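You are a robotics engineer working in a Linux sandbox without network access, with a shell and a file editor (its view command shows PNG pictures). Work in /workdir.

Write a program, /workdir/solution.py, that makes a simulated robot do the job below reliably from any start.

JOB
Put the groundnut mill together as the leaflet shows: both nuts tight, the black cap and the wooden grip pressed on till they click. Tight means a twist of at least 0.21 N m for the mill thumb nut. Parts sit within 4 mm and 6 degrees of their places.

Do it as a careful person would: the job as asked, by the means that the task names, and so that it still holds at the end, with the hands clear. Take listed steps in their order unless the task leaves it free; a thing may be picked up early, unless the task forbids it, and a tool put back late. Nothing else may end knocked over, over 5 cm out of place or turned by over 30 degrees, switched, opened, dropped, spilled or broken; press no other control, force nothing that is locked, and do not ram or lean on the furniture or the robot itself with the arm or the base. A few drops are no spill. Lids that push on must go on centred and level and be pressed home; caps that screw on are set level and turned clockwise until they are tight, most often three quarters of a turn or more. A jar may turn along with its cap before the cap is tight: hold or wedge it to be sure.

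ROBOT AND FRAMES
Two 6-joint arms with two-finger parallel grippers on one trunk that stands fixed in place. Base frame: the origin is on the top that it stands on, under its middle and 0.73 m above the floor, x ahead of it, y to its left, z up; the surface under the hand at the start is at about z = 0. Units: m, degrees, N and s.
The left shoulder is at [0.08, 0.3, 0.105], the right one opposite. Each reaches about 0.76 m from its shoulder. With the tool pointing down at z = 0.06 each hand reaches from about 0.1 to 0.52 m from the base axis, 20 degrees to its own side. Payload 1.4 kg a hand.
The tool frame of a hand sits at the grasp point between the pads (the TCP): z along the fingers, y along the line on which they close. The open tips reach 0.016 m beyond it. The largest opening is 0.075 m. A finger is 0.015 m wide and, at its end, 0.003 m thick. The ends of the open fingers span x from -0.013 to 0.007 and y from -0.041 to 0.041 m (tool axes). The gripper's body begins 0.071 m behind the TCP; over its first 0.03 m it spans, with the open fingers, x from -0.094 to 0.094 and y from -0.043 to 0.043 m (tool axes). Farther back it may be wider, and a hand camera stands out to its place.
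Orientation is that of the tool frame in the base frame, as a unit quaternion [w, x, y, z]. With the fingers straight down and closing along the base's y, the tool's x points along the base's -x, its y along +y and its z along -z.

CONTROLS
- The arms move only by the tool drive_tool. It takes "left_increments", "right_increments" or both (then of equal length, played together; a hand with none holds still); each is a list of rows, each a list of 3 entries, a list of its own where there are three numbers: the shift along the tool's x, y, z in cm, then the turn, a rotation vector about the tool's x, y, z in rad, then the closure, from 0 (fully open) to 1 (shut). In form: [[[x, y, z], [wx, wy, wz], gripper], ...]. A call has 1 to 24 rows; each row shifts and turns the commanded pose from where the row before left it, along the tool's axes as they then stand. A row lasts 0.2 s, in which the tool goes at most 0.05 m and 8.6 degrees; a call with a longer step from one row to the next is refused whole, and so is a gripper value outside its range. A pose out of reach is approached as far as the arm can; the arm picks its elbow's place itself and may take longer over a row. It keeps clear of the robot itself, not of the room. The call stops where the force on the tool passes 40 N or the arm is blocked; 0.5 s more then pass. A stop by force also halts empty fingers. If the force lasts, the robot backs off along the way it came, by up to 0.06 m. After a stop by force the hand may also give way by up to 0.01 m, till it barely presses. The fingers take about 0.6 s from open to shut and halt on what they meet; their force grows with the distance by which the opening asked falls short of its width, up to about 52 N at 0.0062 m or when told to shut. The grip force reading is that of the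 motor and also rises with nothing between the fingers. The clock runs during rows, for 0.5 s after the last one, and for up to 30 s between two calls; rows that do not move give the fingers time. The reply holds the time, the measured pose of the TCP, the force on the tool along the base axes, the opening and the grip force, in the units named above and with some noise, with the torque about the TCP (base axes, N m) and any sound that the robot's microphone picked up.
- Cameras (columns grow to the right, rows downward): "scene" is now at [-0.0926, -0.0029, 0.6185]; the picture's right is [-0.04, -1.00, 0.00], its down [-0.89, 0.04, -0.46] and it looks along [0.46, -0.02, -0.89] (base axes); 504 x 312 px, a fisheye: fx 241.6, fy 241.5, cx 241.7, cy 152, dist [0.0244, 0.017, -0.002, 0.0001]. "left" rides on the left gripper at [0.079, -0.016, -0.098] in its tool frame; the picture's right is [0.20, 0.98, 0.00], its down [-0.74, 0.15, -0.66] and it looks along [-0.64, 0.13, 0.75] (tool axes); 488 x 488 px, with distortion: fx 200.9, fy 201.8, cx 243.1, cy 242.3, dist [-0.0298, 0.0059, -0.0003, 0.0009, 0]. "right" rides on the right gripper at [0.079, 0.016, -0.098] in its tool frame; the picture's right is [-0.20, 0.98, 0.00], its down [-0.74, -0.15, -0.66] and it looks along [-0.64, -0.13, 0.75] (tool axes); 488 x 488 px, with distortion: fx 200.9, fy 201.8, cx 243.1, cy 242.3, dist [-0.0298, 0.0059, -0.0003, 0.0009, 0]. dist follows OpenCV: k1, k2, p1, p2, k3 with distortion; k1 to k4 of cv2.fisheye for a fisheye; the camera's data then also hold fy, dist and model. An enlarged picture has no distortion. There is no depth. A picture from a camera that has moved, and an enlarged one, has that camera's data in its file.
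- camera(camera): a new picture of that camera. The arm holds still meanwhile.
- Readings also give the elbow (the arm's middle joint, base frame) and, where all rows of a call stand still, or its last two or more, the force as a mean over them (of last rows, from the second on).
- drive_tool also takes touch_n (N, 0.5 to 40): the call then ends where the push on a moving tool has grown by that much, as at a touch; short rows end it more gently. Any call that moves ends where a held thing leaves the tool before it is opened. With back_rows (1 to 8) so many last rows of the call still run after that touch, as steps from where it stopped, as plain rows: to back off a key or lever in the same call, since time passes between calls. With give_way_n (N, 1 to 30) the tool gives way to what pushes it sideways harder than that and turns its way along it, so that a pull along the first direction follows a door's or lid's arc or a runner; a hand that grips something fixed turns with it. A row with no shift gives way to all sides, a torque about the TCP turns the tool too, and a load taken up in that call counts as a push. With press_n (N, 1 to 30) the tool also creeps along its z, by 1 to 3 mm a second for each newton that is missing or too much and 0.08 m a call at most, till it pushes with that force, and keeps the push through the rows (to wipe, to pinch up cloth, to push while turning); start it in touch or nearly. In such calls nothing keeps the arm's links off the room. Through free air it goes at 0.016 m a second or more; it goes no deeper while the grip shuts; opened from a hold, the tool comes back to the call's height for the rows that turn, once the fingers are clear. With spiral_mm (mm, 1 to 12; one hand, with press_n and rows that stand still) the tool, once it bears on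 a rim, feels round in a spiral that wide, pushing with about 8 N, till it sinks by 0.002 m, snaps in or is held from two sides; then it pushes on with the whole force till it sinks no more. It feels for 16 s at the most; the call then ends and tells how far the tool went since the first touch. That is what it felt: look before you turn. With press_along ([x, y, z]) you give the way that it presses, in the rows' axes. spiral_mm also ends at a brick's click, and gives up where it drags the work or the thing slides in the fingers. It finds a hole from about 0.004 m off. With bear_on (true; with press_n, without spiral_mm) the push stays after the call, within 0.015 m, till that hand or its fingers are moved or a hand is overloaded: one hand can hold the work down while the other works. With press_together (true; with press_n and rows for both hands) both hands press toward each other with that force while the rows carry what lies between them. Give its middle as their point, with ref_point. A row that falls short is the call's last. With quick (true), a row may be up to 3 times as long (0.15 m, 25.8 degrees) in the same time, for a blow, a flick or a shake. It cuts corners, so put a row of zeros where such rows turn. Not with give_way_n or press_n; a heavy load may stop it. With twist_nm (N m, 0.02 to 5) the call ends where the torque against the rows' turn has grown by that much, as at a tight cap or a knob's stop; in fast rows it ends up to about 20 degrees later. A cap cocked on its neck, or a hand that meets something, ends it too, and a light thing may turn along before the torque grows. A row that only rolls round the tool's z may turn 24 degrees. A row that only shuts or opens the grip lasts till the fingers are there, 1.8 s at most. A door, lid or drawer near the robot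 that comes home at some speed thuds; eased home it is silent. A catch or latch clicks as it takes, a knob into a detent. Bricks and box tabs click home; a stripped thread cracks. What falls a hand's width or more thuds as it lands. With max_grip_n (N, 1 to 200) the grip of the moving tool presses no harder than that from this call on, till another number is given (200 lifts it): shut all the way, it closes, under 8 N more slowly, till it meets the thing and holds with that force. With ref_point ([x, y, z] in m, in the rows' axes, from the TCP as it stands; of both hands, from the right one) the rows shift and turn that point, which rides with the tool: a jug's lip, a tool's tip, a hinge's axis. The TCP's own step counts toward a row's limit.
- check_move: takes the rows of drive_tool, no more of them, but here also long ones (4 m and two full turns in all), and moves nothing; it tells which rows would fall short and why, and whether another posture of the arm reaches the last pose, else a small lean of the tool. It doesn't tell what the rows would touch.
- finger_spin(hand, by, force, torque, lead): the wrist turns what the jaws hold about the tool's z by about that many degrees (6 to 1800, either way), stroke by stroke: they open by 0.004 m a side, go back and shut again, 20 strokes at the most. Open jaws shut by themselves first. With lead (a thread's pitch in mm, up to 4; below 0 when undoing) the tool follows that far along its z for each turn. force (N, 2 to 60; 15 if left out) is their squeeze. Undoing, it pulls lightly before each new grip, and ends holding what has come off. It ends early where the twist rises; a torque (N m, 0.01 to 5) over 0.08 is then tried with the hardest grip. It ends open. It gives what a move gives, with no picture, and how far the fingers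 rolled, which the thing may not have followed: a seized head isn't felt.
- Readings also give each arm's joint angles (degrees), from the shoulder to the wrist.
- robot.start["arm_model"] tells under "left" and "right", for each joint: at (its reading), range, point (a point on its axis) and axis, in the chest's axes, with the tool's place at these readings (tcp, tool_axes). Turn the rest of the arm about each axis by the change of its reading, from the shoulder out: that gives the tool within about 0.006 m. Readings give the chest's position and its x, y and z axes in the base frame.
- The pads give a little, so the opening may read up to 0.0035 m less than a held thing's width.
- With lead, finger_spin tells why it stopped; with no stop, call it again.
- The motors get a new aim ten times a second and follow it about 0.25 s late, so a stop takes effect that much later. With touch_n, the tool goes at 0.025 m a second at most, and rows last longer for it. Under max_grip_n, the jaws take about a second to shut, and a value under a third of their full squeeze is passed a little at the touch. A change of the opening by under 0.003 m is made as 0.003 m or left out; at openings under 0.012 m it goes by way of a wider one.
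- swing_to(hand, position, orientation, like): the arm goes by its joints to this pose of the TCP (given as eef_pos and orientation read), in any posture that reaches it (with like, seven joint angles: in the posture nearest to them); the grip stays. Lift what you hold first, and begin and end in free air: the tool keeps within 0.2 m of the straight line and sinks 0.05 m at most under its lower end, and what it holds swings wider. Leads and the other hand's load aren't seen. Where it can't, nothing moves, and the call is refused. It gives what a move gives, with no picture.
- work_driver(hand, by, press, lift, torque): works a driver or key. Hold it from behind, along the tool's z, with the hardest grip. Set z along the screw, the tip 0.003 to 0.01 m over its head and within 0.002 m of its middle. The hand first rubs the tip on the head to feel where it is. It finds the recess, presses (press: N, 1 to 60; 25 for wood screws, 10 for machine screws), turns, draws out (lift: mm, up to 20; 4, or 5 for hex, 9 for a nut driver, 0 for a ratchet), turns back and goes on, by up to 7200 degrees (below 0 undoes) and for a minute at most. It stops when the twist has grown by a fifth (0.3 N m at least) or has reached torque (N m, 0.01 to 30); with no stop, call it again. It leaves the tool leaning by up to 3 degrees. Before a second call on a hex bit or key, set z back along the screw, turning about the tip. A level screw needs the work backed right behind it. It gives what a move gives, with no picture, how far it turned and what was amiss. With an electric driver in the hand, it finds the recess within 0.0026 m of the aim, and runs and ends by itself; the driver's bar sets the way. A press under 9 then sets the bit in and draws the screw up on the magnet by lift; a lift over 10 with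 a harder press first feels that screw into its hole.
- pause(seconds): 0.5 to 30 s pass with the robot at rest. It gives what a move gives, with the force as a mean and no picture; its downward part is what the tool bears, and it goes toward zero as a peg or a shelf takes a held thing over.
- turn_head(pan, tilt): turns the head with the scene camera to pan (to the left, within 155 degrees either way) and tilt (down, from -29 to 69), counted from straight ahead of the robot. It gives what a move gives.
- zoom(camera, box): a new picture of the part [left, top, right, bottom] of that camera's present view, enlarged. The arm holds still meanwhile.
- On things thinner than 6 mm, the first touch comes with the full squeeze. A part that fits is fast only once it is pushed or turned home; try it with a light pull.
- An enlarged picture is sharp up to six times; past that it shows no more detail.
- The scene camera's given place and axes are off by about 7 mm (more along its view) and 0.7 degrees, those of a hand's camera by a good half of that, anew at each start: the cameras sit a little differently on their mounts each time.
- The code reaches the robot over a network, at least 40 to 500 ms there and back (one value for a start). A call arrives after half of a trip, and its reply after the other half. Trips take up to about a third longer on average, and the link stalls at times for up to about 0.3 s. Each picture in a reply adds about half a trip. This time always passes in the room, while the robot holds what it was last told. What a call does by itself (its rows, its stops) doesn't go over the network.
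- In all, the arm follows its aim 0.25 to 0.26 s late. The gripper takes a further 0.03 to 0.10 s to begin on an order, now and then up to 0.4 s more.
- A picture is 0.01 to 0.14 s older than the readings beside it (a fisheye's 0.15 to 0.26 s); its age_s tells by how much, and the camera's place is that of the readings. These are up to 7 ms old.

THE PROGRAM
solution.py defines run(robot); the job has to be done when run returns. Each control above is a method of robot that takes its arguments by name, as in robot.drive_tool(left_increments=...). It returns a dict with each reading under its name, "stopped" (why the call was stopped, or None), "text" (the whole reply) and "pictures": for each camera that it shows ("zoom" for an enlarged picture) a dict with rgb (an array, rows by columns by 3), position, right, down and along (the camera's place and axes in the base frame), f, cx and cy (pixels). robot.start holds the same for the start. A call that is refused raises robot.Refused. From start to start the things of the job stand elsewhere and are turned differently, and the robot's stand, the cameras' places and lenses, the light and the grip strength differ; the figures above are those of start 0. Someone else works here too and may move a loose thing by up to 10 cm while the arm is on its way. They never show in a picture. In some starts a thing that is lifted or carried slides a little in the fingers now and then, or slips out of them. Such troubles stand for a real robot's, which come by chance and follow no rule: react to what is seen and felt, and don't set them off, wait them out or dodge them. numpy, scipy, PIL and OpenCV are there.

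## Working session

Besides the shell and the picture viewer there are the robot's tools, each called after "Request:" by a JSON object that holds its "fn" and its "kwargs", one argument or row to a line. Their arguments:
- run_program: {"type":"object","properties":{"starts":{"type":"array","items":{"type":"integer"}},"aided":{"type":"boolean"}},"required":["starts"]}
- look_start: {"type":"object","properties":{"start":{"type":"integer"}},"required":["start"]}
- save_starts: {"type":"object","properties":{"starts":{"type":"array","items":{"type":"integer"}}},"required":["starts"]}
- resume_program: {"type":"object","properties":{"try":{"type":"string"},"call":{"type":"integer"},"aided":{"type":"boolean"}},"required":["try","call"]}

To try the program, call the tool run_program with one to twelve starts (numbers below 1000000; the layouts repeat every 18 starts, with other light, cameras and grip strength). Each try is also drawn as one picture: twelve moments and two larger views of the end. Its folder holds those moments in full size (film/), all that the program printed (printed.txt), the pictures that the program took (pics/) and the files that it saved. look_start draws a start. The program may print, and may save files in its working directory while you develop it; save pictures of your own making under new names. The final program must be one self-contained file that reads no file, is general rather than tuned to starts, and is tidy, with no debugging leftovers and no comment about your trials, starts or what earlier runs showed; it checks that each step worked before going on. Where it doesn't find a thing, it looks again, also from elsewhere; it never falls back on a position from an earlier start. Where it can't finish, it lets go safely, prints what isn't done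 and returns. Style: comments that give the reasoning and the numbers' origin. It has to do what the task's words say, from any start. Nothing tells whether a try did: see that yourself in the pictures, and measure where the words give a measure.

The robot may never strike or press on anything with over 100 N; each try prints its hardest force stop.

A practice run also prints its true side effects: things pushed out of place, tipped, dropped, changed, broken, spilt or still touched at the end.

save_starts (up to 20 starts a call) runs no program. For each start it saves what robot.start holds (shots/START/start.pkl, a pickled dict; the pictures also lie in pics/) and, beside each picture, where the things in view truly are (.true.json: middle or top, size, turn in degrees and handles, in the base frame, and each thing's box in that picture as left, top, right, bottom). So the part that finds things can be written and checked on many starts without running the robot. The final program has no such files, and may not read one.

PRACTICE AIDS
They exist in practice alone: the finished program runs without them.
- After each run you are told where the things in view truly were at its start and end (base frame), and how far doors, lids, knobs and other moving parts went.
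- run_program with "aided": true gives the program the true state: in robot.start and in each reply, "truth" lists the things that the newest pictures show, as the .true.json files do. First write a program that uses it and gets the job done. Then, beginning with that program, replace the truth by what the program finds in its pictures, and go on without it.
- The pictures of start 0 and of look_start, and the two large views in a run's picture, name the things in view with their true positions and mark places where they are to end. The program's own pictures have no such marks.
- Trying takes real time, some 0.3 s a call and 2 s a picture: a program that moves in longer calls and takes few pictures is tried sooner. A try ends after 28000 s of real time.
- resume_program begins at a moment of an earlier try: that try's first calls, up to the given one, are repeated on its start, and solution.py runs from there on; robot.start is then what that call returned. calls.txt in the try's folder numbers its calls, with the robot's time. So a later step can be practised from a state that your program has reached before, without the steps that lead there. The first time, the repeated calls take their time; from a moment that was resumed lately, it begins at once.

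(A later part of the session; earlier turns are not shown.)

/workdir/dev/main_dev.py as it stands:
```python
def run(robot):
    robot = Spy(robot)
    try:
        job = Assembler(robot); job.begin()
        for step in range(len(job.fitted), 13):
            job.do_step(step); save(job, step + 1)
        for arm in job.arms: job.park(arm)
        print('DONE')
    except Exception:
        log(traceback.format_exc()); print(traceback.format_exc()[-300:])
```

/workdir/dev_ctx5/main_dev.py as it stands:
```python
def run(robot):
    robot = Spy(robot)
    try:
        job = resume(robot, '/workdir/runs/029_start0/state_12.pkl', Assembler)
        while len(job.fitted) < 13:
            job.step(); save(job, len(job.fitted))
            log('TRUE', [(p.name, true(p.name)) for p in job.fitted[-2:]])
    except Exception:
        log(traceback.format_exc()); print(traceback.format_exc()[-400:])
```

```bash
cd /workdir/dev; wc -l p*.py harness.py main_dev.py; cat p1_geom.py p4_kin.py
```

```text
   263 p1_geom.py
   185 p2_vision.py
    92 p3_models.py
    89 p4_kin.py
   137 p5_find.py
   207 p6_arm.py
   175 p7_plan.py
   295 p8_table.py
   180 p9_plan.py
   233 pa_handle.py
   287 pb_job.py
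     8 pf.py
    45 pfit.py
    53 plan17.py
   127 harness.py
    10 main_dev.py
  2386 total
import numpy as np
import cv2
from scipy.optimize import least_squares
from scipy.sparse.csgraph import dijkstra
from scipy.spatial import ConvexHull, cKDTree
from scipy.spatial.transform import Rotation

# ----------------------------------------------------------------------------
# Poses are 4 x 4 matrices. Lengths are metres; MM and DEG make numbers legible.
# ----------------------------------------------------------------------------
MM, DEG = 1e-3, np.pi / 180
UP = np.array([0.0, 0.0, 1.0])


def unit(v):
    v = np.asarray(v, float)
    return v / np.maximum(np.linalg.norm(v, axis=-1, keepdims=True), 1e-12)


def length(v):
    return float(np.linalg.norm(v))


def wrap(angle, period=2 * np.pi):
    return (angle + period / 2) % period - period / 2


def turn(vector):
    return cv2.Rodrigues(np.asarray(vector, float))[0]


def turn_of(matrix):
    return Rotation.from_matrix(matrix[:3, :3]).as_rotvec()


def pose(place=(0, 0, 0), axes=None):
    T = np.eye(4)
    T[:3, 3] = place
    if axes is not None:
        T[:3, :3] = axes
    return T


def upright(place, yaw=0.0):
    return pose(place, turn(UP * yaw))


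def inverse(T):
    return pose(-T[:3, :3].T @ T[:3, 3], T[:3, :3].T)


def carry(T, points):
    return np.asarray(points, float) @ T[:3, :3].T + T[:3, 3]


def shifted(T, by):
    return pose(T[:3, 3] + by, T[:3, :3])


def turned_about(T, vector, point):
    R = turn(vector)
    return pose(R @ (T[:3, 3] - point) + point, R @ T[:3, :3])


def yaw_of(T):
    return float(np.arctan2(T[1, 0], T[0, 0]))


def angle_between(a, b):
    return float(np.arctan2(length(np.cross(a, b)), np.dot(a, b)))


def swing(a, b):
    """The shortest turn that takes direction a to direction b."""
    return unit(np.cross(a, b)) * angle_between(a, b)


def around(points, margin):
    """The points, each moved by a margin in all six directions."""
    return np.vstack([points + margin * way for way in np.vstack([np.eye(3), -np.eye(3)])])


def blend(A, B, share):
    return pose(A[:3, 3] + share * (B[:3, 3] - A[:3, 3]),
                A[:3, :3] @ turn(share * turn_of(inverse(A) @ B)))


# ----------------------------------------------------------------------------
# Solids. Each gives what a ray meets first, and points on its edges as seen
# from an eye, `spacing` radians apart.
# ----------------------------------------------------------------------------
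def line_points(a, b, step):
    n = max(int(round(length(b - a) / step)), 1)
    share = (np.arange(n)[:, None] + 0.5) / n
    return a + share * (b - a), np.tile(unit(b - a), (n, 1))


class Lathe:
    """A turned solid. The profile lists (radius, height) in mm; a third entry
    of 0 marks a rounded corner, which shows no edge of its own."""

    def __init__(self, profile, at=(0, 0), colour=None, outline=True):
        self.r = np.array([p[0] for p in profile]) * MM
        self.z = np.array([p[1] for p in profile]) * MM
        self.sharp = [len(p) < 3 or p[2] for p in profile]
        self.at = np.array([at[0], at[1], 0]) * MM
        self.colour, self.outline = colour, outline

    def hull(self):
        a = np.arange(12) * np.pi / 6
        return np.vstack([np.c_[r * np.cos(a), r * np.sin(a), 0 * a + z]
                          for r, z in zip(self.r, self.z)]) + self.at

    def skin(self, step):
        rings = []
        for r0, z0, r1, z1 in zip(self.r, self.z, self.r[1:], self.z[1:]):
            for share in np.linspace(0, 1, int(np.hypot(r1 - r0, z1 - z0) / step) + 2):
                r, z = r0 + share * (r1 - r0), z0 + share * (z1 - z0)
                a = np.linspace(0, 2 * np.pi, int(2 * np.pi * r / step) + 3)[1:]
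                rings.append(np.c_[r * np.cos(a), r * np.sin(a), 0 * a + z])
        return np.vstack(rings) + self.at

    def edges(self, eye, spacing):
        found, step = [], spacing * length(self.at + self.z.mean() * UP - eye)
        for r, z, sharp in zip(self.r, self.z, self.sharp):
            if sharp and r > 0:
                n = max(int(2 * np.pi * r / step), 12)
                a = (np.arange(n) + 0.5) * 2 * np.pi / n
                found.append((np.c_[r * np.cos(a), r * np.sin(a), 0 * a + z] + self.at,
                              np.c_[-np.sin(a), np.cos(a), 0 * a]))
        e = eye - self.at
        for r0, z0, r1, z1 in zip(self.r, self.z, self.r[1:], self.z[1:]):
            if z1 <= z0 or not self.outline:
                continue  # flats and bores have no outline
            # A cone's outline is where its tangent plane holds the eye.
            c = (r0 + (r1 - r0) * (e[2] - z0) / (z1 - z0)) / max(np.hypot(e[0], e[1]), 1e-9)
            if abs(c) < 1:
                for a in np.arctan2(e[1], e[0]) + np.array([-1, 1]) * np.arccos(c):
                    out = np.array([np.cos(a), np.sin(a), 0])
                    found.append(line_points(self.at + r0 * out + z0 * UP,
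                                             self.at + r1 * out + z1 * UP, step))
        return found

    def hit(self, origin, rays):
        """Distance along each unit ray to the surface (inf for a miss)."""
        o = origin - self.at
        best = np.full(len(rays), np.inf)
        dz, flat = rays[:, 2], rays[:, 0] ** 2 + rays[:, 1] ** 2
        across, start = rays[:, :2] @ o[:2], o[0] ** 2 + o[1] ** 2
        with np.errstate(all="ignore"):
            for r0, z0, r1, z1 in zip(self.r, self.z, self.r[1:], self.z[1:]):
                if z0 == z1:
                    t = (z0 - o[2]) / dz
                    rr = start + 2 * t * across + t * t * flat
                    ok = (t > 0) & (rr >= min(r0, r1) ** 2) & (rr <= max(r0, r1) ** 2)
                    best = np.where(ok & (t < best), t, best)
                    continue
                k = (r1 - r0) / (z1 - z0)
                m = r0 + k * (o[2] - z0)
                a, b = flat - (k * dz) ** 2, across - m * k * dz
                root = np.sqrt(b * b - a * (start - m * m))
                for t in ((-b - root) / a, (-b + root) / a):
                    z = o[2] + t * dz
                    ok = (t > 0) & (z >= min(z0, z1)) & (z <= max(z0, z1))
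                    best = np.where(ok & (t < best), t, best)
        return best


class Block:
    """A convex solid between two polygons with corresponding corners (mm)."""

    def __init__(self, bottom, top, colour=None, posts=True):
        self.bottom, self.top = np.array(bottom, float) * MM, np.array(top, float) * MM
        self.colour, self.posts = colour, posts
        b, t, n = self.bottom, self.top, len(bottom)
        faces = [b[:3], t[:3]] + [(b[i], b[(i + 1) % n], t[i]) for i in range(n)]
        normals = unit([np.cross(f[1] - f[0], f[2] - f[0]) for f in faces])
        inward = np.array([f[0] for f in faces]) - self.hull().mean(0)
        self.normals = normals * np.sign(np.sum(normals * inward, 1))[:, None]
        self.limits = (self.hull() @ self.normals.T).max(0)

    def hull(self):
        return np.vstack([self.bottom, self.top])

    def skin(self, step):
        middle = self.top.mean(0)
        rings = []
        for a, b in ((self.bottom, self.top), (self.top, 0 * self.top + middle)):
            count = int(np.linalg.norm(b - a, axis=1).max() / step) + 2
            rings += [a + share * (b - a) for share in np.linspace(0, 1, count)]
        return np.vstack([np.linspace(p, q, int(length(q - p) / step) + 2)
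                          for ring in rings for p, q in zip(ring, np.roll(ring, 1, 0))])

    def edges(self, eye, spacing):
        b, t, n, step = self.bottom, self.top, len(self.top), spacing * length(self.hull().mean(0) - eye)
        lines = [(ring[i], ring[(i + 1) % n]) for ring in (b, t) for i in range(n)]
        if self.posts:
            lines += list(zip(b, t))
        return [line_points(p, q, step) for p, q in lines]

    def hit(self, origin, rays):
        speed = rays @ self.normals.T
        with np.errstate(all="ignore"):
            t = (self.limits - self.normals @ origin) / speed
        enter = np.where(speed < 0, t, -np.inf).max(1)
        leave = np.where(speed > 0, t, np.inf).min(1)
        return np.where((enter < leave) & (enter > 0), enter, np.inf)


class Placed:
    """Solids at a pose within a larger model."""

    def __init__(self, solids, T):
        self.solids, self.T = solids, T

    def hull(self):
        return carry(self.T, hull_of(self.solids))

    def edges(self, eye, spacing):
        return [(carry(self.T, points), along @ self.T[:3, :3].T) for solid in self.solids
                for points, along in solid.edges(carry(inverse(self.T), eye), spacing)]

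    def hit(self, origin, rays):
        return first_hit([(self.solids, self.T)], origin, rays)


def prism(outline, z0, z1, colour=None, **how):
    return Block([(x, y, z0) for x, y in outline], [(x, y, z1) for x, y in outline], colour, **how)


def box(x0, x1, y0, y1, z0, z1, colour=None, **how):
    return prism([(x0, y0), (x1, y0), (x1, y1), (x0, y1)], z0, z1, colour, **how)


def rounded(half_x, half_y, radius):
    return [(sx * (half_x - radius) + radius * np.cos(a), sy * (half_y - radius) + radius * np.sin(a))
            for k, (sx, sy) in enumerate([(1, 1), (-1, 1), (-1, -1), (1, -1)])
            for a in (k + np.linspace(0, 1, 4)) * np.pi / 2]


def hexagon(flats, at=(0, 0)):
    a = np.arange(6) * np.pi / 3
    return np.c_[np.cos(a), np.sin(a)] * flats / np.sqrt(3) + at


def first_hit(scene, eye, rays):
    """Distance along rays to a scene, which is a list of (solids, pose)."""
    best = np.full(len(rays), np.inf)
    for solids, T in scene:
        origin, local = carry(inverse(T), eye), rays @ T[:3, :3]
        for solid in solids:
            best = np.minimum(best, solid.hit(origin, local))
    return best


def hull_of(solids):
    return np.vstack([solid.hull() for solid in solids])


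def skin_of(solids, step):
    """Points on the solids' surfaces, about one to a cube of side `step`."""
    points = np.vstack([solid.skin(step) for solid in solids])
    return points[np.unique(np.round(points / (0.7 * step)), axis=0, return_index=True)[1]]


# ----------------------------------------------------------------------------
# The arm's geometry.
# ----------------------------------------------------------------------------
def spins(axis, angles):
    """Rotation matrices about one coordinate axis, for an array of angles."""
    R = np.zeros(np.shape(angles) + (3, 3))
    i, j = (axis + 1) % 3, (axis + 2) % 3
    R[..., axis, axis] = 1
    R[..., i, i] = R[..., j, j] = np.cos(angles)
    R[..., j, i], R[..., i, j] = np.sin(angles), -np.sin(angles)
    return R


MOVING = [0, 1, 3, 4, 5, 6]  # of the seven joints in the readings, the third is fixed
LEVEL_HAND = np.array([[0, 0, 1], [0, 1, 0], [-1, 0, 0]], float)  # fingers along x, camera below


def hand_axes(heading, tilt, roll=0.0):
    """Tool axes with the fingers `tilt` from straight down, towards `heading`."""
    return turn(UP * heading) @ spins(1, np.pi / 2 - tilt) @ spins(0, roll) @ LEVEL_HAND


class Linkage:
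    """Closed-form kinematics for arrays of poses. The six joints are: azimuth,
    upper arm's elevation, elbow bend, wrist bend, wrist yaw and roll."""

    def __init__(self, model, chest):
        point, axis = np.array(model["point"]) + chest, unit(model["axis"])
        self.base, shoulder, elbow, wrist = point[0], point[1], point[3], point[4]
        ends = np.linalg.lstsq(np.c_[axis[5], -axis[6]], point[6] - point[5], rcond=None)[0]
        cross = point[6] + ends[1] * axis[6]  # where the yaw and roll axes meet
        tool = pose(np.array(model["tcp"]) + chest, np.array(model["tool_axes"]).T)
        self.shoulder = np.array([length((shoulder - self.base)[:2]), shoulder[2]])
        self.links = length(elbow - shoulder), length(wrist - elbow), length(cross - wrist)
        self.offset = -carry(inverse(tool), cross)
        now = self.joints(tool)
        room = (np.array(model["range"]) - np.array(model["at"])[:, None])[MOVING] * DEG
        # Each joint's sense follows from its axis; these are the axes of mine.
        side = np.array([-np.sin(now[0]), np.cos(now[0]), 0])
        mine = [UP, -side, side, side, np.cross(unit(cross - wrist), side), tool[:3, 2]]
        self.sense = np.sign(np.sum(axis[MOVING] * mine, 1))
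        self.zero = now - self.sense * np.array(model["at"])[MOVING] * DEG
        self.low, self.high = np.sort(now[:, None] + self.sense[:, None] * room, 1).T

    def from_readings(self, degrees):
        return self.zero + self.sense * np.array(degrees)[MOVING] * DEG

    def joints(self, T):
        """Joint angles for tool poses; NaN where the arm is too short."""
        R = T[..., :3, :3]
        w = T[..., :3, 3] - R @ self.offset - [*self.base[:2], 0]
        azimuth = np.arctan2(w[..., 1], w[..., 0])
        local = spins(2, -azimuth) @ R @ LEVEL_HAND.T
        yaw = np.arcsin(np.clip(local[..., 1, 0], -1, 1))
        pitch = np.arctan2(local[..., 2, 0], local[..., 0, 0])
        roll = np.arctan2(-local[..., 1, 2], local[..., 1, 1])
        upper, fore, short = self.links
        out = np.hypot(w[..., 0], w[..., 1]) - self.shoulder[0] - short * np.cos(pitch)
        up = w[..., 2] - self.shoulder[1] - short * np.sin(pitch)
        with np.errstate(invalid="ignore"):
            bend = np.arccos((out ** 2 + up ** 2 - upper ** 2 - fore ** 2) / (2 * upper * fore))
        lift = np.arctan2(up, out) + np.arctan2(fore * np.sin(bend), upper + fore * np.cos(bend))
        return np.stack([azimuth, lift, bend, wrap(lift - bend - pitch), yaw, roll], -1)

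    def skeleton(self, q):
        """Shoulder, elbow, wrist and wrist cross for joint angles."""
        slopes = np.cumsum(q[..., 1:4] * [1, -1, -1], -1)
        steps = np.stack([np.cos(slopes), np.sin(slopes)], -1) * np.array(self.links)[:, None]
        plane = self.shoulder + np.cumsum(np.concatenate([0 * steps[..., :1, :], steps], -2), -2)
        return np.stack([self.base[0] + plane[..., 0] * np.cos(q[..., :1]),
                         self.base[1] + plane[..., 0] * np.sin(q[..., :1]), plane[..., 1]], -1)

    def tool(self, q):
        q = np.asarray(q, float)
        T = np.zeros(q.shape[:-1] + (4, 4))
        T[..., :3, :3] = (spins(2, q[..., 0]) @ spins(1, q[..., 2] + q[..., 3] - q[..., 1])
                          @ spins(2, q[..., 4]) @ spins(0, q[..., 5]) @ LEVEL_HAND)
        T[..., :3, 3] = self.skeleton(q)[..., 3, :] + T[..., :3, :3] @ self.offset
        T[..., 3, 3] = 1
        return T

    def slack(self, q):
        """How far the joints are from their nearest stop (negative: out of reach).
        A nearly straight elbow counts as a stop, as the arm is unsteady there; so does the
        fold of elbow and wrist at which check_move has the hand meet the upper arm."""
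        room = np.minimum(np.minimum(q - self.low, self.high - q).min(-1), 160 * DEG - q[..., 2] - 0.42 * q[..., 3])
        return np.nan_to_num(np.minimum(room, q[..., 2] - 18 * DEG), nan=-1.0)
```

```bash
cd /workdir/dev; cat p6_arm.py p7_plan.py
```

```text
# ----------------------------------------------------------------------------
# Driving an arm accurately in spite of its soft, sticky joints.
# ----------------------------------------------------------------------------
WIDEST = 0.075


class Trouble(Exception):
    """A step did not work out; the message says what was seen or felt."""


class Arm:
    """Poses given to and got from an Arm are true ones. Pictures supply what the motors'
    readings lack: the joints' `offsets`, and for the rest a turn (`bias`) and a shift (`drift`)."""

    # A joint follows only once its aim is this far beyond it (measured in small steps).
    PLAY = np.array([0.05, 0.1, 0.1, 0.75, 0.6, 0.7]) * DEG
    SAG = np.array([0.4, 1, 1, 2, 1.2, 1.2]) * DEG  # in free air no joint trails its aim by more
    STIFFNESS = np.array([200, 240, 190, 11, 11, 10])  # N m a radian, measured while pressing

    def __init__(self, robot, side, sounds):
        self.robot, self.side, self.sounds = robot, side, sounds
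        self.linkage = Linkage(robot.start["arm_model"][side], np.array(robot.start["chest position"]))
        self.offsets, self.bias, self.drift, self.sightings = np.zeros(6), np.eye(4), np.zeros(3), []
        self.read(robot.start)
        self.aim, self.gap = self.q.copy(), WIDEST
        self.lean = np.zeros(6)  # how much of its play each joint has taken up, -1 to 1
        self.lens = View(robot.start["pictures"][side])
        self.given_mount = inverse(self.linkage.tool(self.q)) @ self.lens.eye
        self.mount = self.given_mount
        self.at_mill = None  # the tool's true pose and the joints when the mill was last seen

    def read(self, reply):
        w, x, y, z = reply[self.side + "_orientation"]
        self.q = self.linkage.joints(pose(reply[self.side + "_eef_pos"], Rotation.from_quat([x, y, z, w]).as_matrix()))
        self.opening = reply[self.side + "_opening"]
        self.listen(reply)

    def listen(self, reply):
        heard = reply["text"].partition("heard:")[2].partition("\n")[0]
        self.sounds += heard.replace(",", " ").split()

    @property
    def tool(self):
        return self.tools(self.q)

    def tools(self, q):
        T = self.linkage.tool(q + self.offsets) @ self.bias
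        T[..., :3, 3] += self.drift
        return T

    def joints(self, T):
        T = np.array(T)
        T[..., :3, 3] -= self.drift
        return self.linkage.joints(T @ inverse(self.bias)) - self.offsets

    def is_at(self, T, q=None):
        """Takes note that the tool truly is at T, with the joints as they are or at q."""
        reading = self.linkage.tool((self.q if q is None else q) + self.offsets)
        self.bias, self.drift = pose(axes=reading[:3, :3].T @ T[:3, :3]), T[:3, 3] - reading[:3, 3]

    def learn(self, shift, angle):
        """Keeps the tool's present pose as a sighting, good to a shift and an angle, and fits
        the joints' offsets to all sightings. That carries what was seen over to other postures."""
        T = self.tool
        self.sightings = [s for s in self.sightings if np.abs(s[0] - self.q).max() > 6 * DEG]
        self.sightings.append((self.q, T, np.repeat([shift, angle], 3)))
        q, seen, errors = (np.array(column) for column in zip(*self.sightings))
        # Big joints are found up to a degree off, the wrist's up to 6; the arm's foot some millimetres.
        likely = np.r_[np.array([0.7, 0.7, 0.7, 3, 3, 4]) * DEG, [6 * MM] * 3]

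        def misses(x):
            tools = self.linkage.tool(q + x[:6])
            turns = Rotation.from_matrix(seen[:, :3, :3] @ tools[:, :3, :3].transpose(0, 2, 1)).as_rotvec()
            return np.r_[(np.c_[(seen - tools)[:, :3, 3] - x[6:], turns] / errors).ravel(), x / likely]
        self.offsets = least_squares(misses, np.r_[self.offsets, 0, 0, 0], x_scale=likely, loss="soft_l1").x[:6]
        self.is_at(T)

    def hand(self):
        """The hand as an entry of a scene: it hides things from its camera."""
        return hand_solids(self.opening), self.tool

    def look(self, points):
        """An enlarged picture of the given points from the hand's camera."""
        self.lens.eye = self.tool @ self.mount
        reply = self.robot.zoom(camera=self.side, box=self.lens.box_around(points))
        view = View(reply["pictures"]["zoom"])
        self.listen(reply)
        # The wrist creeps on after a move; the picture tells where it has got to.
        self.q = self.linkage.joints(view.eye @ inverse(self.given_mount))
        view.eye = self.tool @ self.mount
        return view

    def find_mount(self):
        """Places the camera on the hand by the two open fingertips, which must
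        show dark against a plain ground. Their corners lie at `tips`."""
        tips = np.array([[6.5, side * (self.opening / MM / 2 + 1.3), 15.5] for side in (-1, 1)]) * MM
        view = self.look(carry(self.tool, np.vstack([tips + [0, side * 0.022, 0] for side in (-1, 1)])))
        view.eye = self.given_mount
        grey = view.rgb.mean(2)
        dark = np.argwhere(grey < 0.55 * np.median(grey))[:, ::-1]
        seen = []
        for pixel in view.project(tips):
            near = dark[np.linalg.norm(dark - pixel, axis=1) < 0.1 * view.focal[0]]
            if len(near) < 50:
                raise Trouble(f"the {self.side} fingertips do not show")
            seen.append(near[near[:, 1] < near[:, 1].min() + 4].mean(0))
        offset = least_squares(lambda by: (view.project(tips + by * MM) - seen).ravel(), np.zeros(3)).x
        self.mount = shifted(self.given_mount, -offset * MM)

    def send(self, aims, gap=None, **how):
        """Plays joint aims as rows of drive_tool. A change of the fingers' gap comes
        first, in a row of its own. Returns why it stopped, or None."""
        gap = self.gap if gap is None else float(np.clip(gap, 0, WIDEST))
        rows, last = [], self.aim
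        for aim in [self.aim] * (gap != self.gap) + list(aims):
            whole = inverse(self.linkage.tool(last)) @ self.linkage.tool(aim)
            # A row may go 50 mm and 8.6 degrees at most.
            count = int(max(length(whole[:3, 3]) / 0.044, length(turn_of(whole)) / (7.5 * DEG))) + 1
            between = np.linspace(last, aim, count + 1)
            for a, b in zip(between, between[1:]):
                step = inverse(self.linkage.tool(a)) @ self.linkage.tool(b)
                rows.append((b, [(step[:3, 3] * 100).tolist(), turn_of(step).tolist(), 1 - gap / WIDEST]))
            last = aim
        for first in range(0, len(rows), 24):
            some, sag = rows[first:first + 24], self.aim - self.q
            reply = self.robot.drive_tool(**{self.side + "_increments": [row for _, row in some]}, **how)
            self.read(reply)
            self.gap = gap
            for aim, _ in some:
                self.lean = np.clip(self.lean + (aim - self.aim) / self.PLAY / 2, -1, 1)
                self.aim = aim
            if reply["stopped"] or "commanded pose is now the measured" in reply["text"]:
                self.aim, self.lean = self.q.copy(), np.zeros(6)
                return (reply["stopped"] or "it fell short").partition(";")[0]
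            if "out of reach" in reply["text"]:
                self.aim = self.q + sag
                return "it was out of reach"
        return None

    @property
    def sag(self):
        """How far the joints' load holds them back from their aims."""
        return self.aim - self.q - self.lean * self.PLAY

    def follow(self, path, gap=None, sag=None, **how):
        """Takes the joints along a path, aiming ahead of each by its sag and its play."""
        sag = self.sag if sag is None else sag
        aims, lean = [], self.lean
        for before, q in zip([self.q, *path], path):
            # The play is crossed gradually, or the readings' scatter would make it hunt.
            lean = np.clip(lean + (q - before) / (0.3 * DEG), -1, 1)
            aims.append(q + sag + lean * self.PLAY)
        stopped = self.send(aims + aims[-1:], gap, **how)
        if not stopped:
            self.lean = lean
        return stopped

    def through(self, poses, **how):
        path = self.joints(poses)
        if np.min(self.linkage.slack(path)) < -1 * DEG:
            raise Trouble("a move would leave the arm's reach")
        return self.follow(path, **how)

    def line(self, goal, speed=0.05, **how):
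        """Moves the tool straight to a pose, at `speed` in m/s."""
        start = self.tool
        far = max(length(goal[:3, 3] - start[:3, 3]), 0.15 * length(turn_of(inverse(start) @ goal)))
        count = int(far / (0.2 * speed)) + 1
        return self.through([blend(start, goal, (n + 1) / count) for n in range(count)], **how)

    def withdraw(self, by):
        """Shifts the tool straight by a vector, as far as the arm reaches."""
        path = self.joints([shifted(self.tool, share * by) for share in np.linspace(0, 1, int(length(by) / 0.01) + 2)[1:]])
        path = path[:np.argmin(np.r_[self.linkage.slack(path), -1] > 0)]
        return self.follow(path) if len(path) else None

    def slopes(self, point):
        """How a point of the tool (tool axes) moves with each joint, 3 x 6."""
        return np.array([carry(T, point) - carry(self.tool, point) for T in self.tools(self.q + np.eye(6) * 1e-4)]).T / 1e-4

    def nudge(self, point, by, rows=1, force=0.0, **how):
        """Shifts a point of the tool by the three big joints alone. They have hardly any play, so
        this is the exact way to go a few millimetres. `force` (N) is added to the point's downward
        push: each joint is aimed ahead by as much as its share will bend it, or the soft wrist
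        would turn the push aside."""
        slopes = self.slopes(point)
        step = np.r_[np.linalg.solve(slopes[:, :3], by), 0, 0, 0] - force * slopes[2] / self.STIFFNESS
        aims = [np.clip(self.aim + step * min(n / rows, 1), self.linkage.low, self.linkage.high) for n in range(1, rows + 2)]
        return self.send(aims, **how)

    def settle(self, goal, point=(0, 0, 0), within=0.9 * MM):
        """Brings the tool to a pose, above all its `point` (tool axes)."""
        for attempt in range(4):
            miss = carry(goal, point) - carry(self.tool, point)
            if attempt < 2 and (length(turn_of(inverse(goal) @ self.tool)) > 0.9 * DEG or length(miss) > 5 * MM):
                stopped = self.line(goal)
            elif length(miss) > within:
                stopped = self.nudge(point, miss * (1 if length(miss) > 2 * MM else 0.7))
            else:
                return
            if stopped:
                raise Trouble(f"the {self.side} hand was stopped: {stopped}")

    def set_gap(self, gap, **how):
        return self.send([], gap, **how)


# ----------------------------------------------------------------------------
# Free space, grasps and routes.
# ----------------------------------------------------------------------------
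def hand_balls():
    """Balls (x, y, z, radius in tool axes) that cover a shut hand and its camera, and the
    way each goes as the hand opens. A finger is a wedge that widens away from the camera."""
    balls = []
    for z, xs, radius, out in ((13.5, (-2, 3.5), 2.5, 1.3), (7.5, (-9, -3, 3), 3.2, 2.2), (0, (-15, -6, 3.5), 4.5, 3),
                               (-11, (-24, -11, 2), 6.5, 4.5), (-24, (-35, -18, -1), 9, 7.5),
                               (-40, (-54, -29, -3), 12, 10.5), (-59, (-82, -56, -30, -4), 14, 12.5)):
        balls += [(x, side * out, z, radius) for x in xs for side in (-1, 1)]
    sides = [np.sign(ball[1]) for ball in balls]
    balls += [(x, y, -84, 16) for x in (-82, -57, -32, -7) for y in (-28, 0, 28)]
    balls += [(-68, 0, -105, 30), (-40, 0, -125, 33), (-44, 0, -162, 36), (12, 0, -119, 12), (42, 0, -116, 16),
              (84, -16, -111, 22), (84, 16, -111, 22)]
    return np.array(balls) * MM, np.pad(sides, (0, len(balls) - len(sides))) / 2


HAND, OPENS = hand_balls()


def arm_balls(linkage, q):
    """Centres of balls of radius LINK that cover the arm from shoulder to wrist."""
    shoulder, elbow, wrist, cross = np.moveaxis(linkage.skeleton(q), -2, 0)
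    flat = unit((cross - linkage.base) * [1, 1, 0])
    motor = cross + 0.045 * np.cross(unit(cross - wrist), np.cross(UP, flat))
    return np.stack([shoulder + s * (elbow - shoulder) for s in (0.2, 0.4, 0.6, 0.8)]
                    + [elbow + s * (wrist - elbow) for s in (0, 0.2, 0.4, 0.6, 0.8, 1)] + [cross, motor], -2)


LINK = 0.042


class Space:
    """What is in the way: the table, points on the things on it, and the wall on its left."""

    def __init__(self, points, wall):
        self.tree, self.wall = cKDTree(points), wall

    def room(self, centres, radii):
        gap = self.tree.query(centres, distance_upper_bound=float(np.max(radii)) + 0.04)[0]
        return np.minimum(np.minimum(gap, self.wall - centres[..., 1]) - radii, 0.04)

    def clearance(self, arm, q, gap, load=None):
        """The least distance from arm, hand and load (points in tool axes) to anything,
        for each row of joints. The fingertips may come five times as near to the table."""
        T = arm.tools(q)
        links = arm_balls(arm.linkage, q + arm.offsets) + arm.drift
        centres = (HAND[:, :3] @ T[:, :3, :3].transpose(0, 2, 1) + T[:, None, :3, 3]
                   + OPENS[:, None] * (T[:, :3, 1] * np.reshape(gap, (-1, 1)))[:, None])
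        small = HAND[:, 3] < 0.01
        least = [self.room(centres[:, small], HAND[small, 3]), self.room(centres[:, ~small], HAND[~small, 3]),
                 self.room(links, LINK), (centres[..., 2] - HAND[:, 3]) * np.where(HAND[:, 2] > -0.02, 5, 1)]
        # The hand against its own upper arm and base; check_move stops the camera 90 and 118 mm from them.
        own = np.concatenate([links[:, :4], np.tile(arm.linkage.base + arm.drift + UP * [[-0.03], [0.02]], (len(q), 1, 1))], 1)
        apart = np.linalg.norm(centres[:, [0, 1, -10, -8, -2, -1], None] - own[:, None], axis=3)
        least += [apart[:, :4].min(2) - LINK - 0.035, apart[:, 4:, :4].min(2) - 0.083, apart[:, 4:, 4:].min(2) - 0.11]
        if load is not None:
            points = load @ T[:, :3, :3].transpose(0, 2, 1) + T[:, None, :3, 3]
            least += [self.room(points, 0.002), points[..., 2],
                      np.linalg.norm(points[:, :, None] - own[:, None], axis=3).min(2) - LINK - 0.01]
        return np.min([each.min(1) for each in least], 0)

    def merit(self, arm, tools, gaps):
        """How good tool poses are, from 0 (only just possible) to 1 (ample room and reach).
        There is one gap of the fingers for all, or one for each entry of the first axis."""
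        q = arm.joints(tools.reshape(-1, 4, 4))
        gaps = np.repeat(gaps, len(q) // np.size(gaps))
        merit = np.minimum((arm.linkage.slack(q) - 3 * DEG) / (10 * DEG), 1)
        able = merit > 0
        if able.any():
            merit[able] = np.minimum(merit[able], (self.clearance(arm, q[able], gaps[able]) - 3 * MM) / (9 * MM))
        return merit.reshape(tools.shape[:-2])

    def route(self, arm, goal, gap, load=None):
        """Joint angles that lead from where the arm is to `goal` through free air:
        the shortest way over a net of way points, its legs checked only as needed."""
        ends = np.array([arm.q, goal])
        raised = arm.joints(lifted(arm.tools(ends), [0.025, 0.05, 0.09, 0.15])).reshape(-1, 6)
        back = arm.joints([T @ pose((0, 0, -d)) for T in arm.tools(ends) for d in (0.04, 0.08)])
        inward = -np.sign(arm.linkage.base[1])
        net = [arm.joints(pose([*(arm.linkage.base[:2] + r * np.array([np.cos(a), np.sin(a)])), z], hand_axes(a, t * DEG)))
               for a in inward * np.arange(-30, 91, 15) * DEG for r in (0.2, 0.29, 0.38, 0.47)
               for z, t in ((0.1, 15), (0.18, 25), (0.27, 42), (0.36, 70))]
        nodes = np.vstack([raised, back, net])
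        nodes = nodes[arm.linkage.slack(nodes) > 3 * DEG]
        nodes = np.vstack([ends, nodes[self.clearance(arm, nodes, gap, load) > 0.008]])
        places, tight = arm.tools(nodes)[:, :3, 3], self.clearance(arm, ends, gap, load)
        if tight[1] < 0:
            raise Trouble(f"there is no room for the {arm.side} arm where it is to go")
        far = (np.linalg.norm(places[:, None] - places, axis=2)
               + 0.1 * np.linalg.norm(nodes[:, None] - nodes, axis=2))
        for margin in (0.022, 0.012):
            cost, checked = far + 0.03, set()
            for _ in range(400):
                total, before = dijkstra(cost, indices=0, return_predecessors=True)
                if not np.isfinite(total[1]):
                    break
                chain = [1]
                while chain[0]:
                    chain.insert(0, before[chain[0]])
                legs = [leg for leg in zip(chain, chain[1:]) if leg not in checked]
                if not legs:
                    return nodes[chain]
                for i, j in legs:
                    checked.add((i, j))
                    q = np.linspace(nodes[i], nodes[j], int(far[i, j] / 0.012) + 2)
                    # Close to a tight start or goal the margin may be as small as it is there.
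                    away = np.linalg.norm(arm.tools(q)[:, None, :3, 3] - places[:2], axis=2)
                    needed = np.minimum(np.min(tight - 0.002 + 0.15 * away, 1), margin)
                    if np.any(self.clearance(arm, q, gap, load) < needed):
                        cost[i, j] = cost[j, i] = np.inf
        raise Trouble(f"there is no free way for the {arm.side} arm")


class Grasp:
    """A way to hold a part: the tool's pose in the part's frame and the width
    between the pads (given in mm and degrees). `slant` leans the whole hand about its
    heading, for a sloping wall. `cost` counts against it when there is a choice."""

    def __init__(self, point, heading, tilt, width, floor=0.0, depth=None, slant=0.0, spare=18, cost=0.0):
        lean = turn(slant * DEG * np.array([np.cos(heading * DEG), np.sin(heading * DEG), 0]))
        axes = lean @ hand_axes(heading * DEG, tilt * DEG)
        if depth is None:
            # The pads take the point as deep between them as leaves the tips 3 mm over the floor.
            free = point[2] - floor - 3 - 6 * abs(axes[2, 0])
            depth = np.clip(16 - free / max(-axes[2, 2], 0.1), 3, 13)
        self.tool = pose((np.array(point) - axes @ [1, 0, depth]) * MM, axes)
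        self.point, self.width, self.up = np.array(point) * MM, width * MM, lean @ UP
        self.gap = min(self.width + spare * MM, WIDEST)
        self.cost = cost + abs(min(abs(tilt), abs(abs(tilt) - 90)) - 25) / 200


def grasps_for(name):
    tilts = (-15, 0, 12, 22, 28, 34, 39, 43)
    sideways = [s * t for s in (-1, 1) for t in range(50, 131, 8)]
    if name in ("lower burr", "upper burr"):
        return [Grasp((0, 0, 9), 0, t, 56) for t in tilts]
    if name == "bowl":
        return [Grasp((0, 0, 18), 0, t, 37.8, floor=5.3) for t in tilts]
    if name == "spindle":
        return [Grasp((0, 0, z), 0, t, 10) for z in (125, 145) for t in (22, 28, 34, 39, 45, 55)]
    if name == "hopper":
        # Across the wall, clear of the ears. The pads settle midway between the cone's slope and the upright rim.
        return [Grasp((48.5 * np.cos(a * DEG), 48.5 * np.sin(a * DEG), 40), a + 90 * s, t, 9, depth=5,
                      slant=17 * s, spare=24)
                for a in range(30, 151, 12) for s in (-1, 1) for t in tilts]
    if name == "bridge":
        # Across the middle ring the fingers can turn 24 degrees before they meet the bar.
        # Held by its far half, its near end would hide everything from the camera.
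        return ([Grasp((-28, 0, 8), 0, t, 13.6, cost=0.15) for t in tilts]
                + [Grasp((0, 0, 8), h, t, 24, cost=0.01 * (24 - abs(h))) for h in (-24, -16, 16, 24) for t in tilts + (48, 54)])
    if name == "crank":
        return ([Grasp((x, 0, 7), h, t, 13.6) for x in (30, 55) for h in (0, 180) for t in tilts]
                + [Grasp((0, 0, 8), h, t, 26, cost=0.1) for h in (-24, 24, 156, 204) for t in tilts]
                + [Grasp((PIN, 0, 29), h, t, 8, floor=15, cost=0.3) for h in range(0, 360, 20) for t in tilts + (50,)])
    if name == "grip":
        # Taken a little askew, it turns square to the pads as they close.
        return [Grasp((0, 0, 20), 0, t, 23.6, depth=9, slant=s, cost=abs(s) / 60) for t in sideways for s in (0, -20, 20)]
    height, width = {"worm": (22, 24.2), "nut": (13, 29.2), "collar": (19, 22), "cap": (11, 22)}[name]
    return [Grasp((0, 0, height), 0, t, width) for t in tilts]


def alike(kind, T):
    """The poses in which a part at T looks the same."""
    period = kind.period or 10 * DEG
    return np.array([T @ upright((0, 0, 0), a) for a in np.arange(0, 2 * np.pi - 1e-6, period)])


def lifted(poses, heights):
    out = np.repeat(poses[..., None, :, :], len(heights), -3)
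    out[..., 2, 3] += heights
    return out
```

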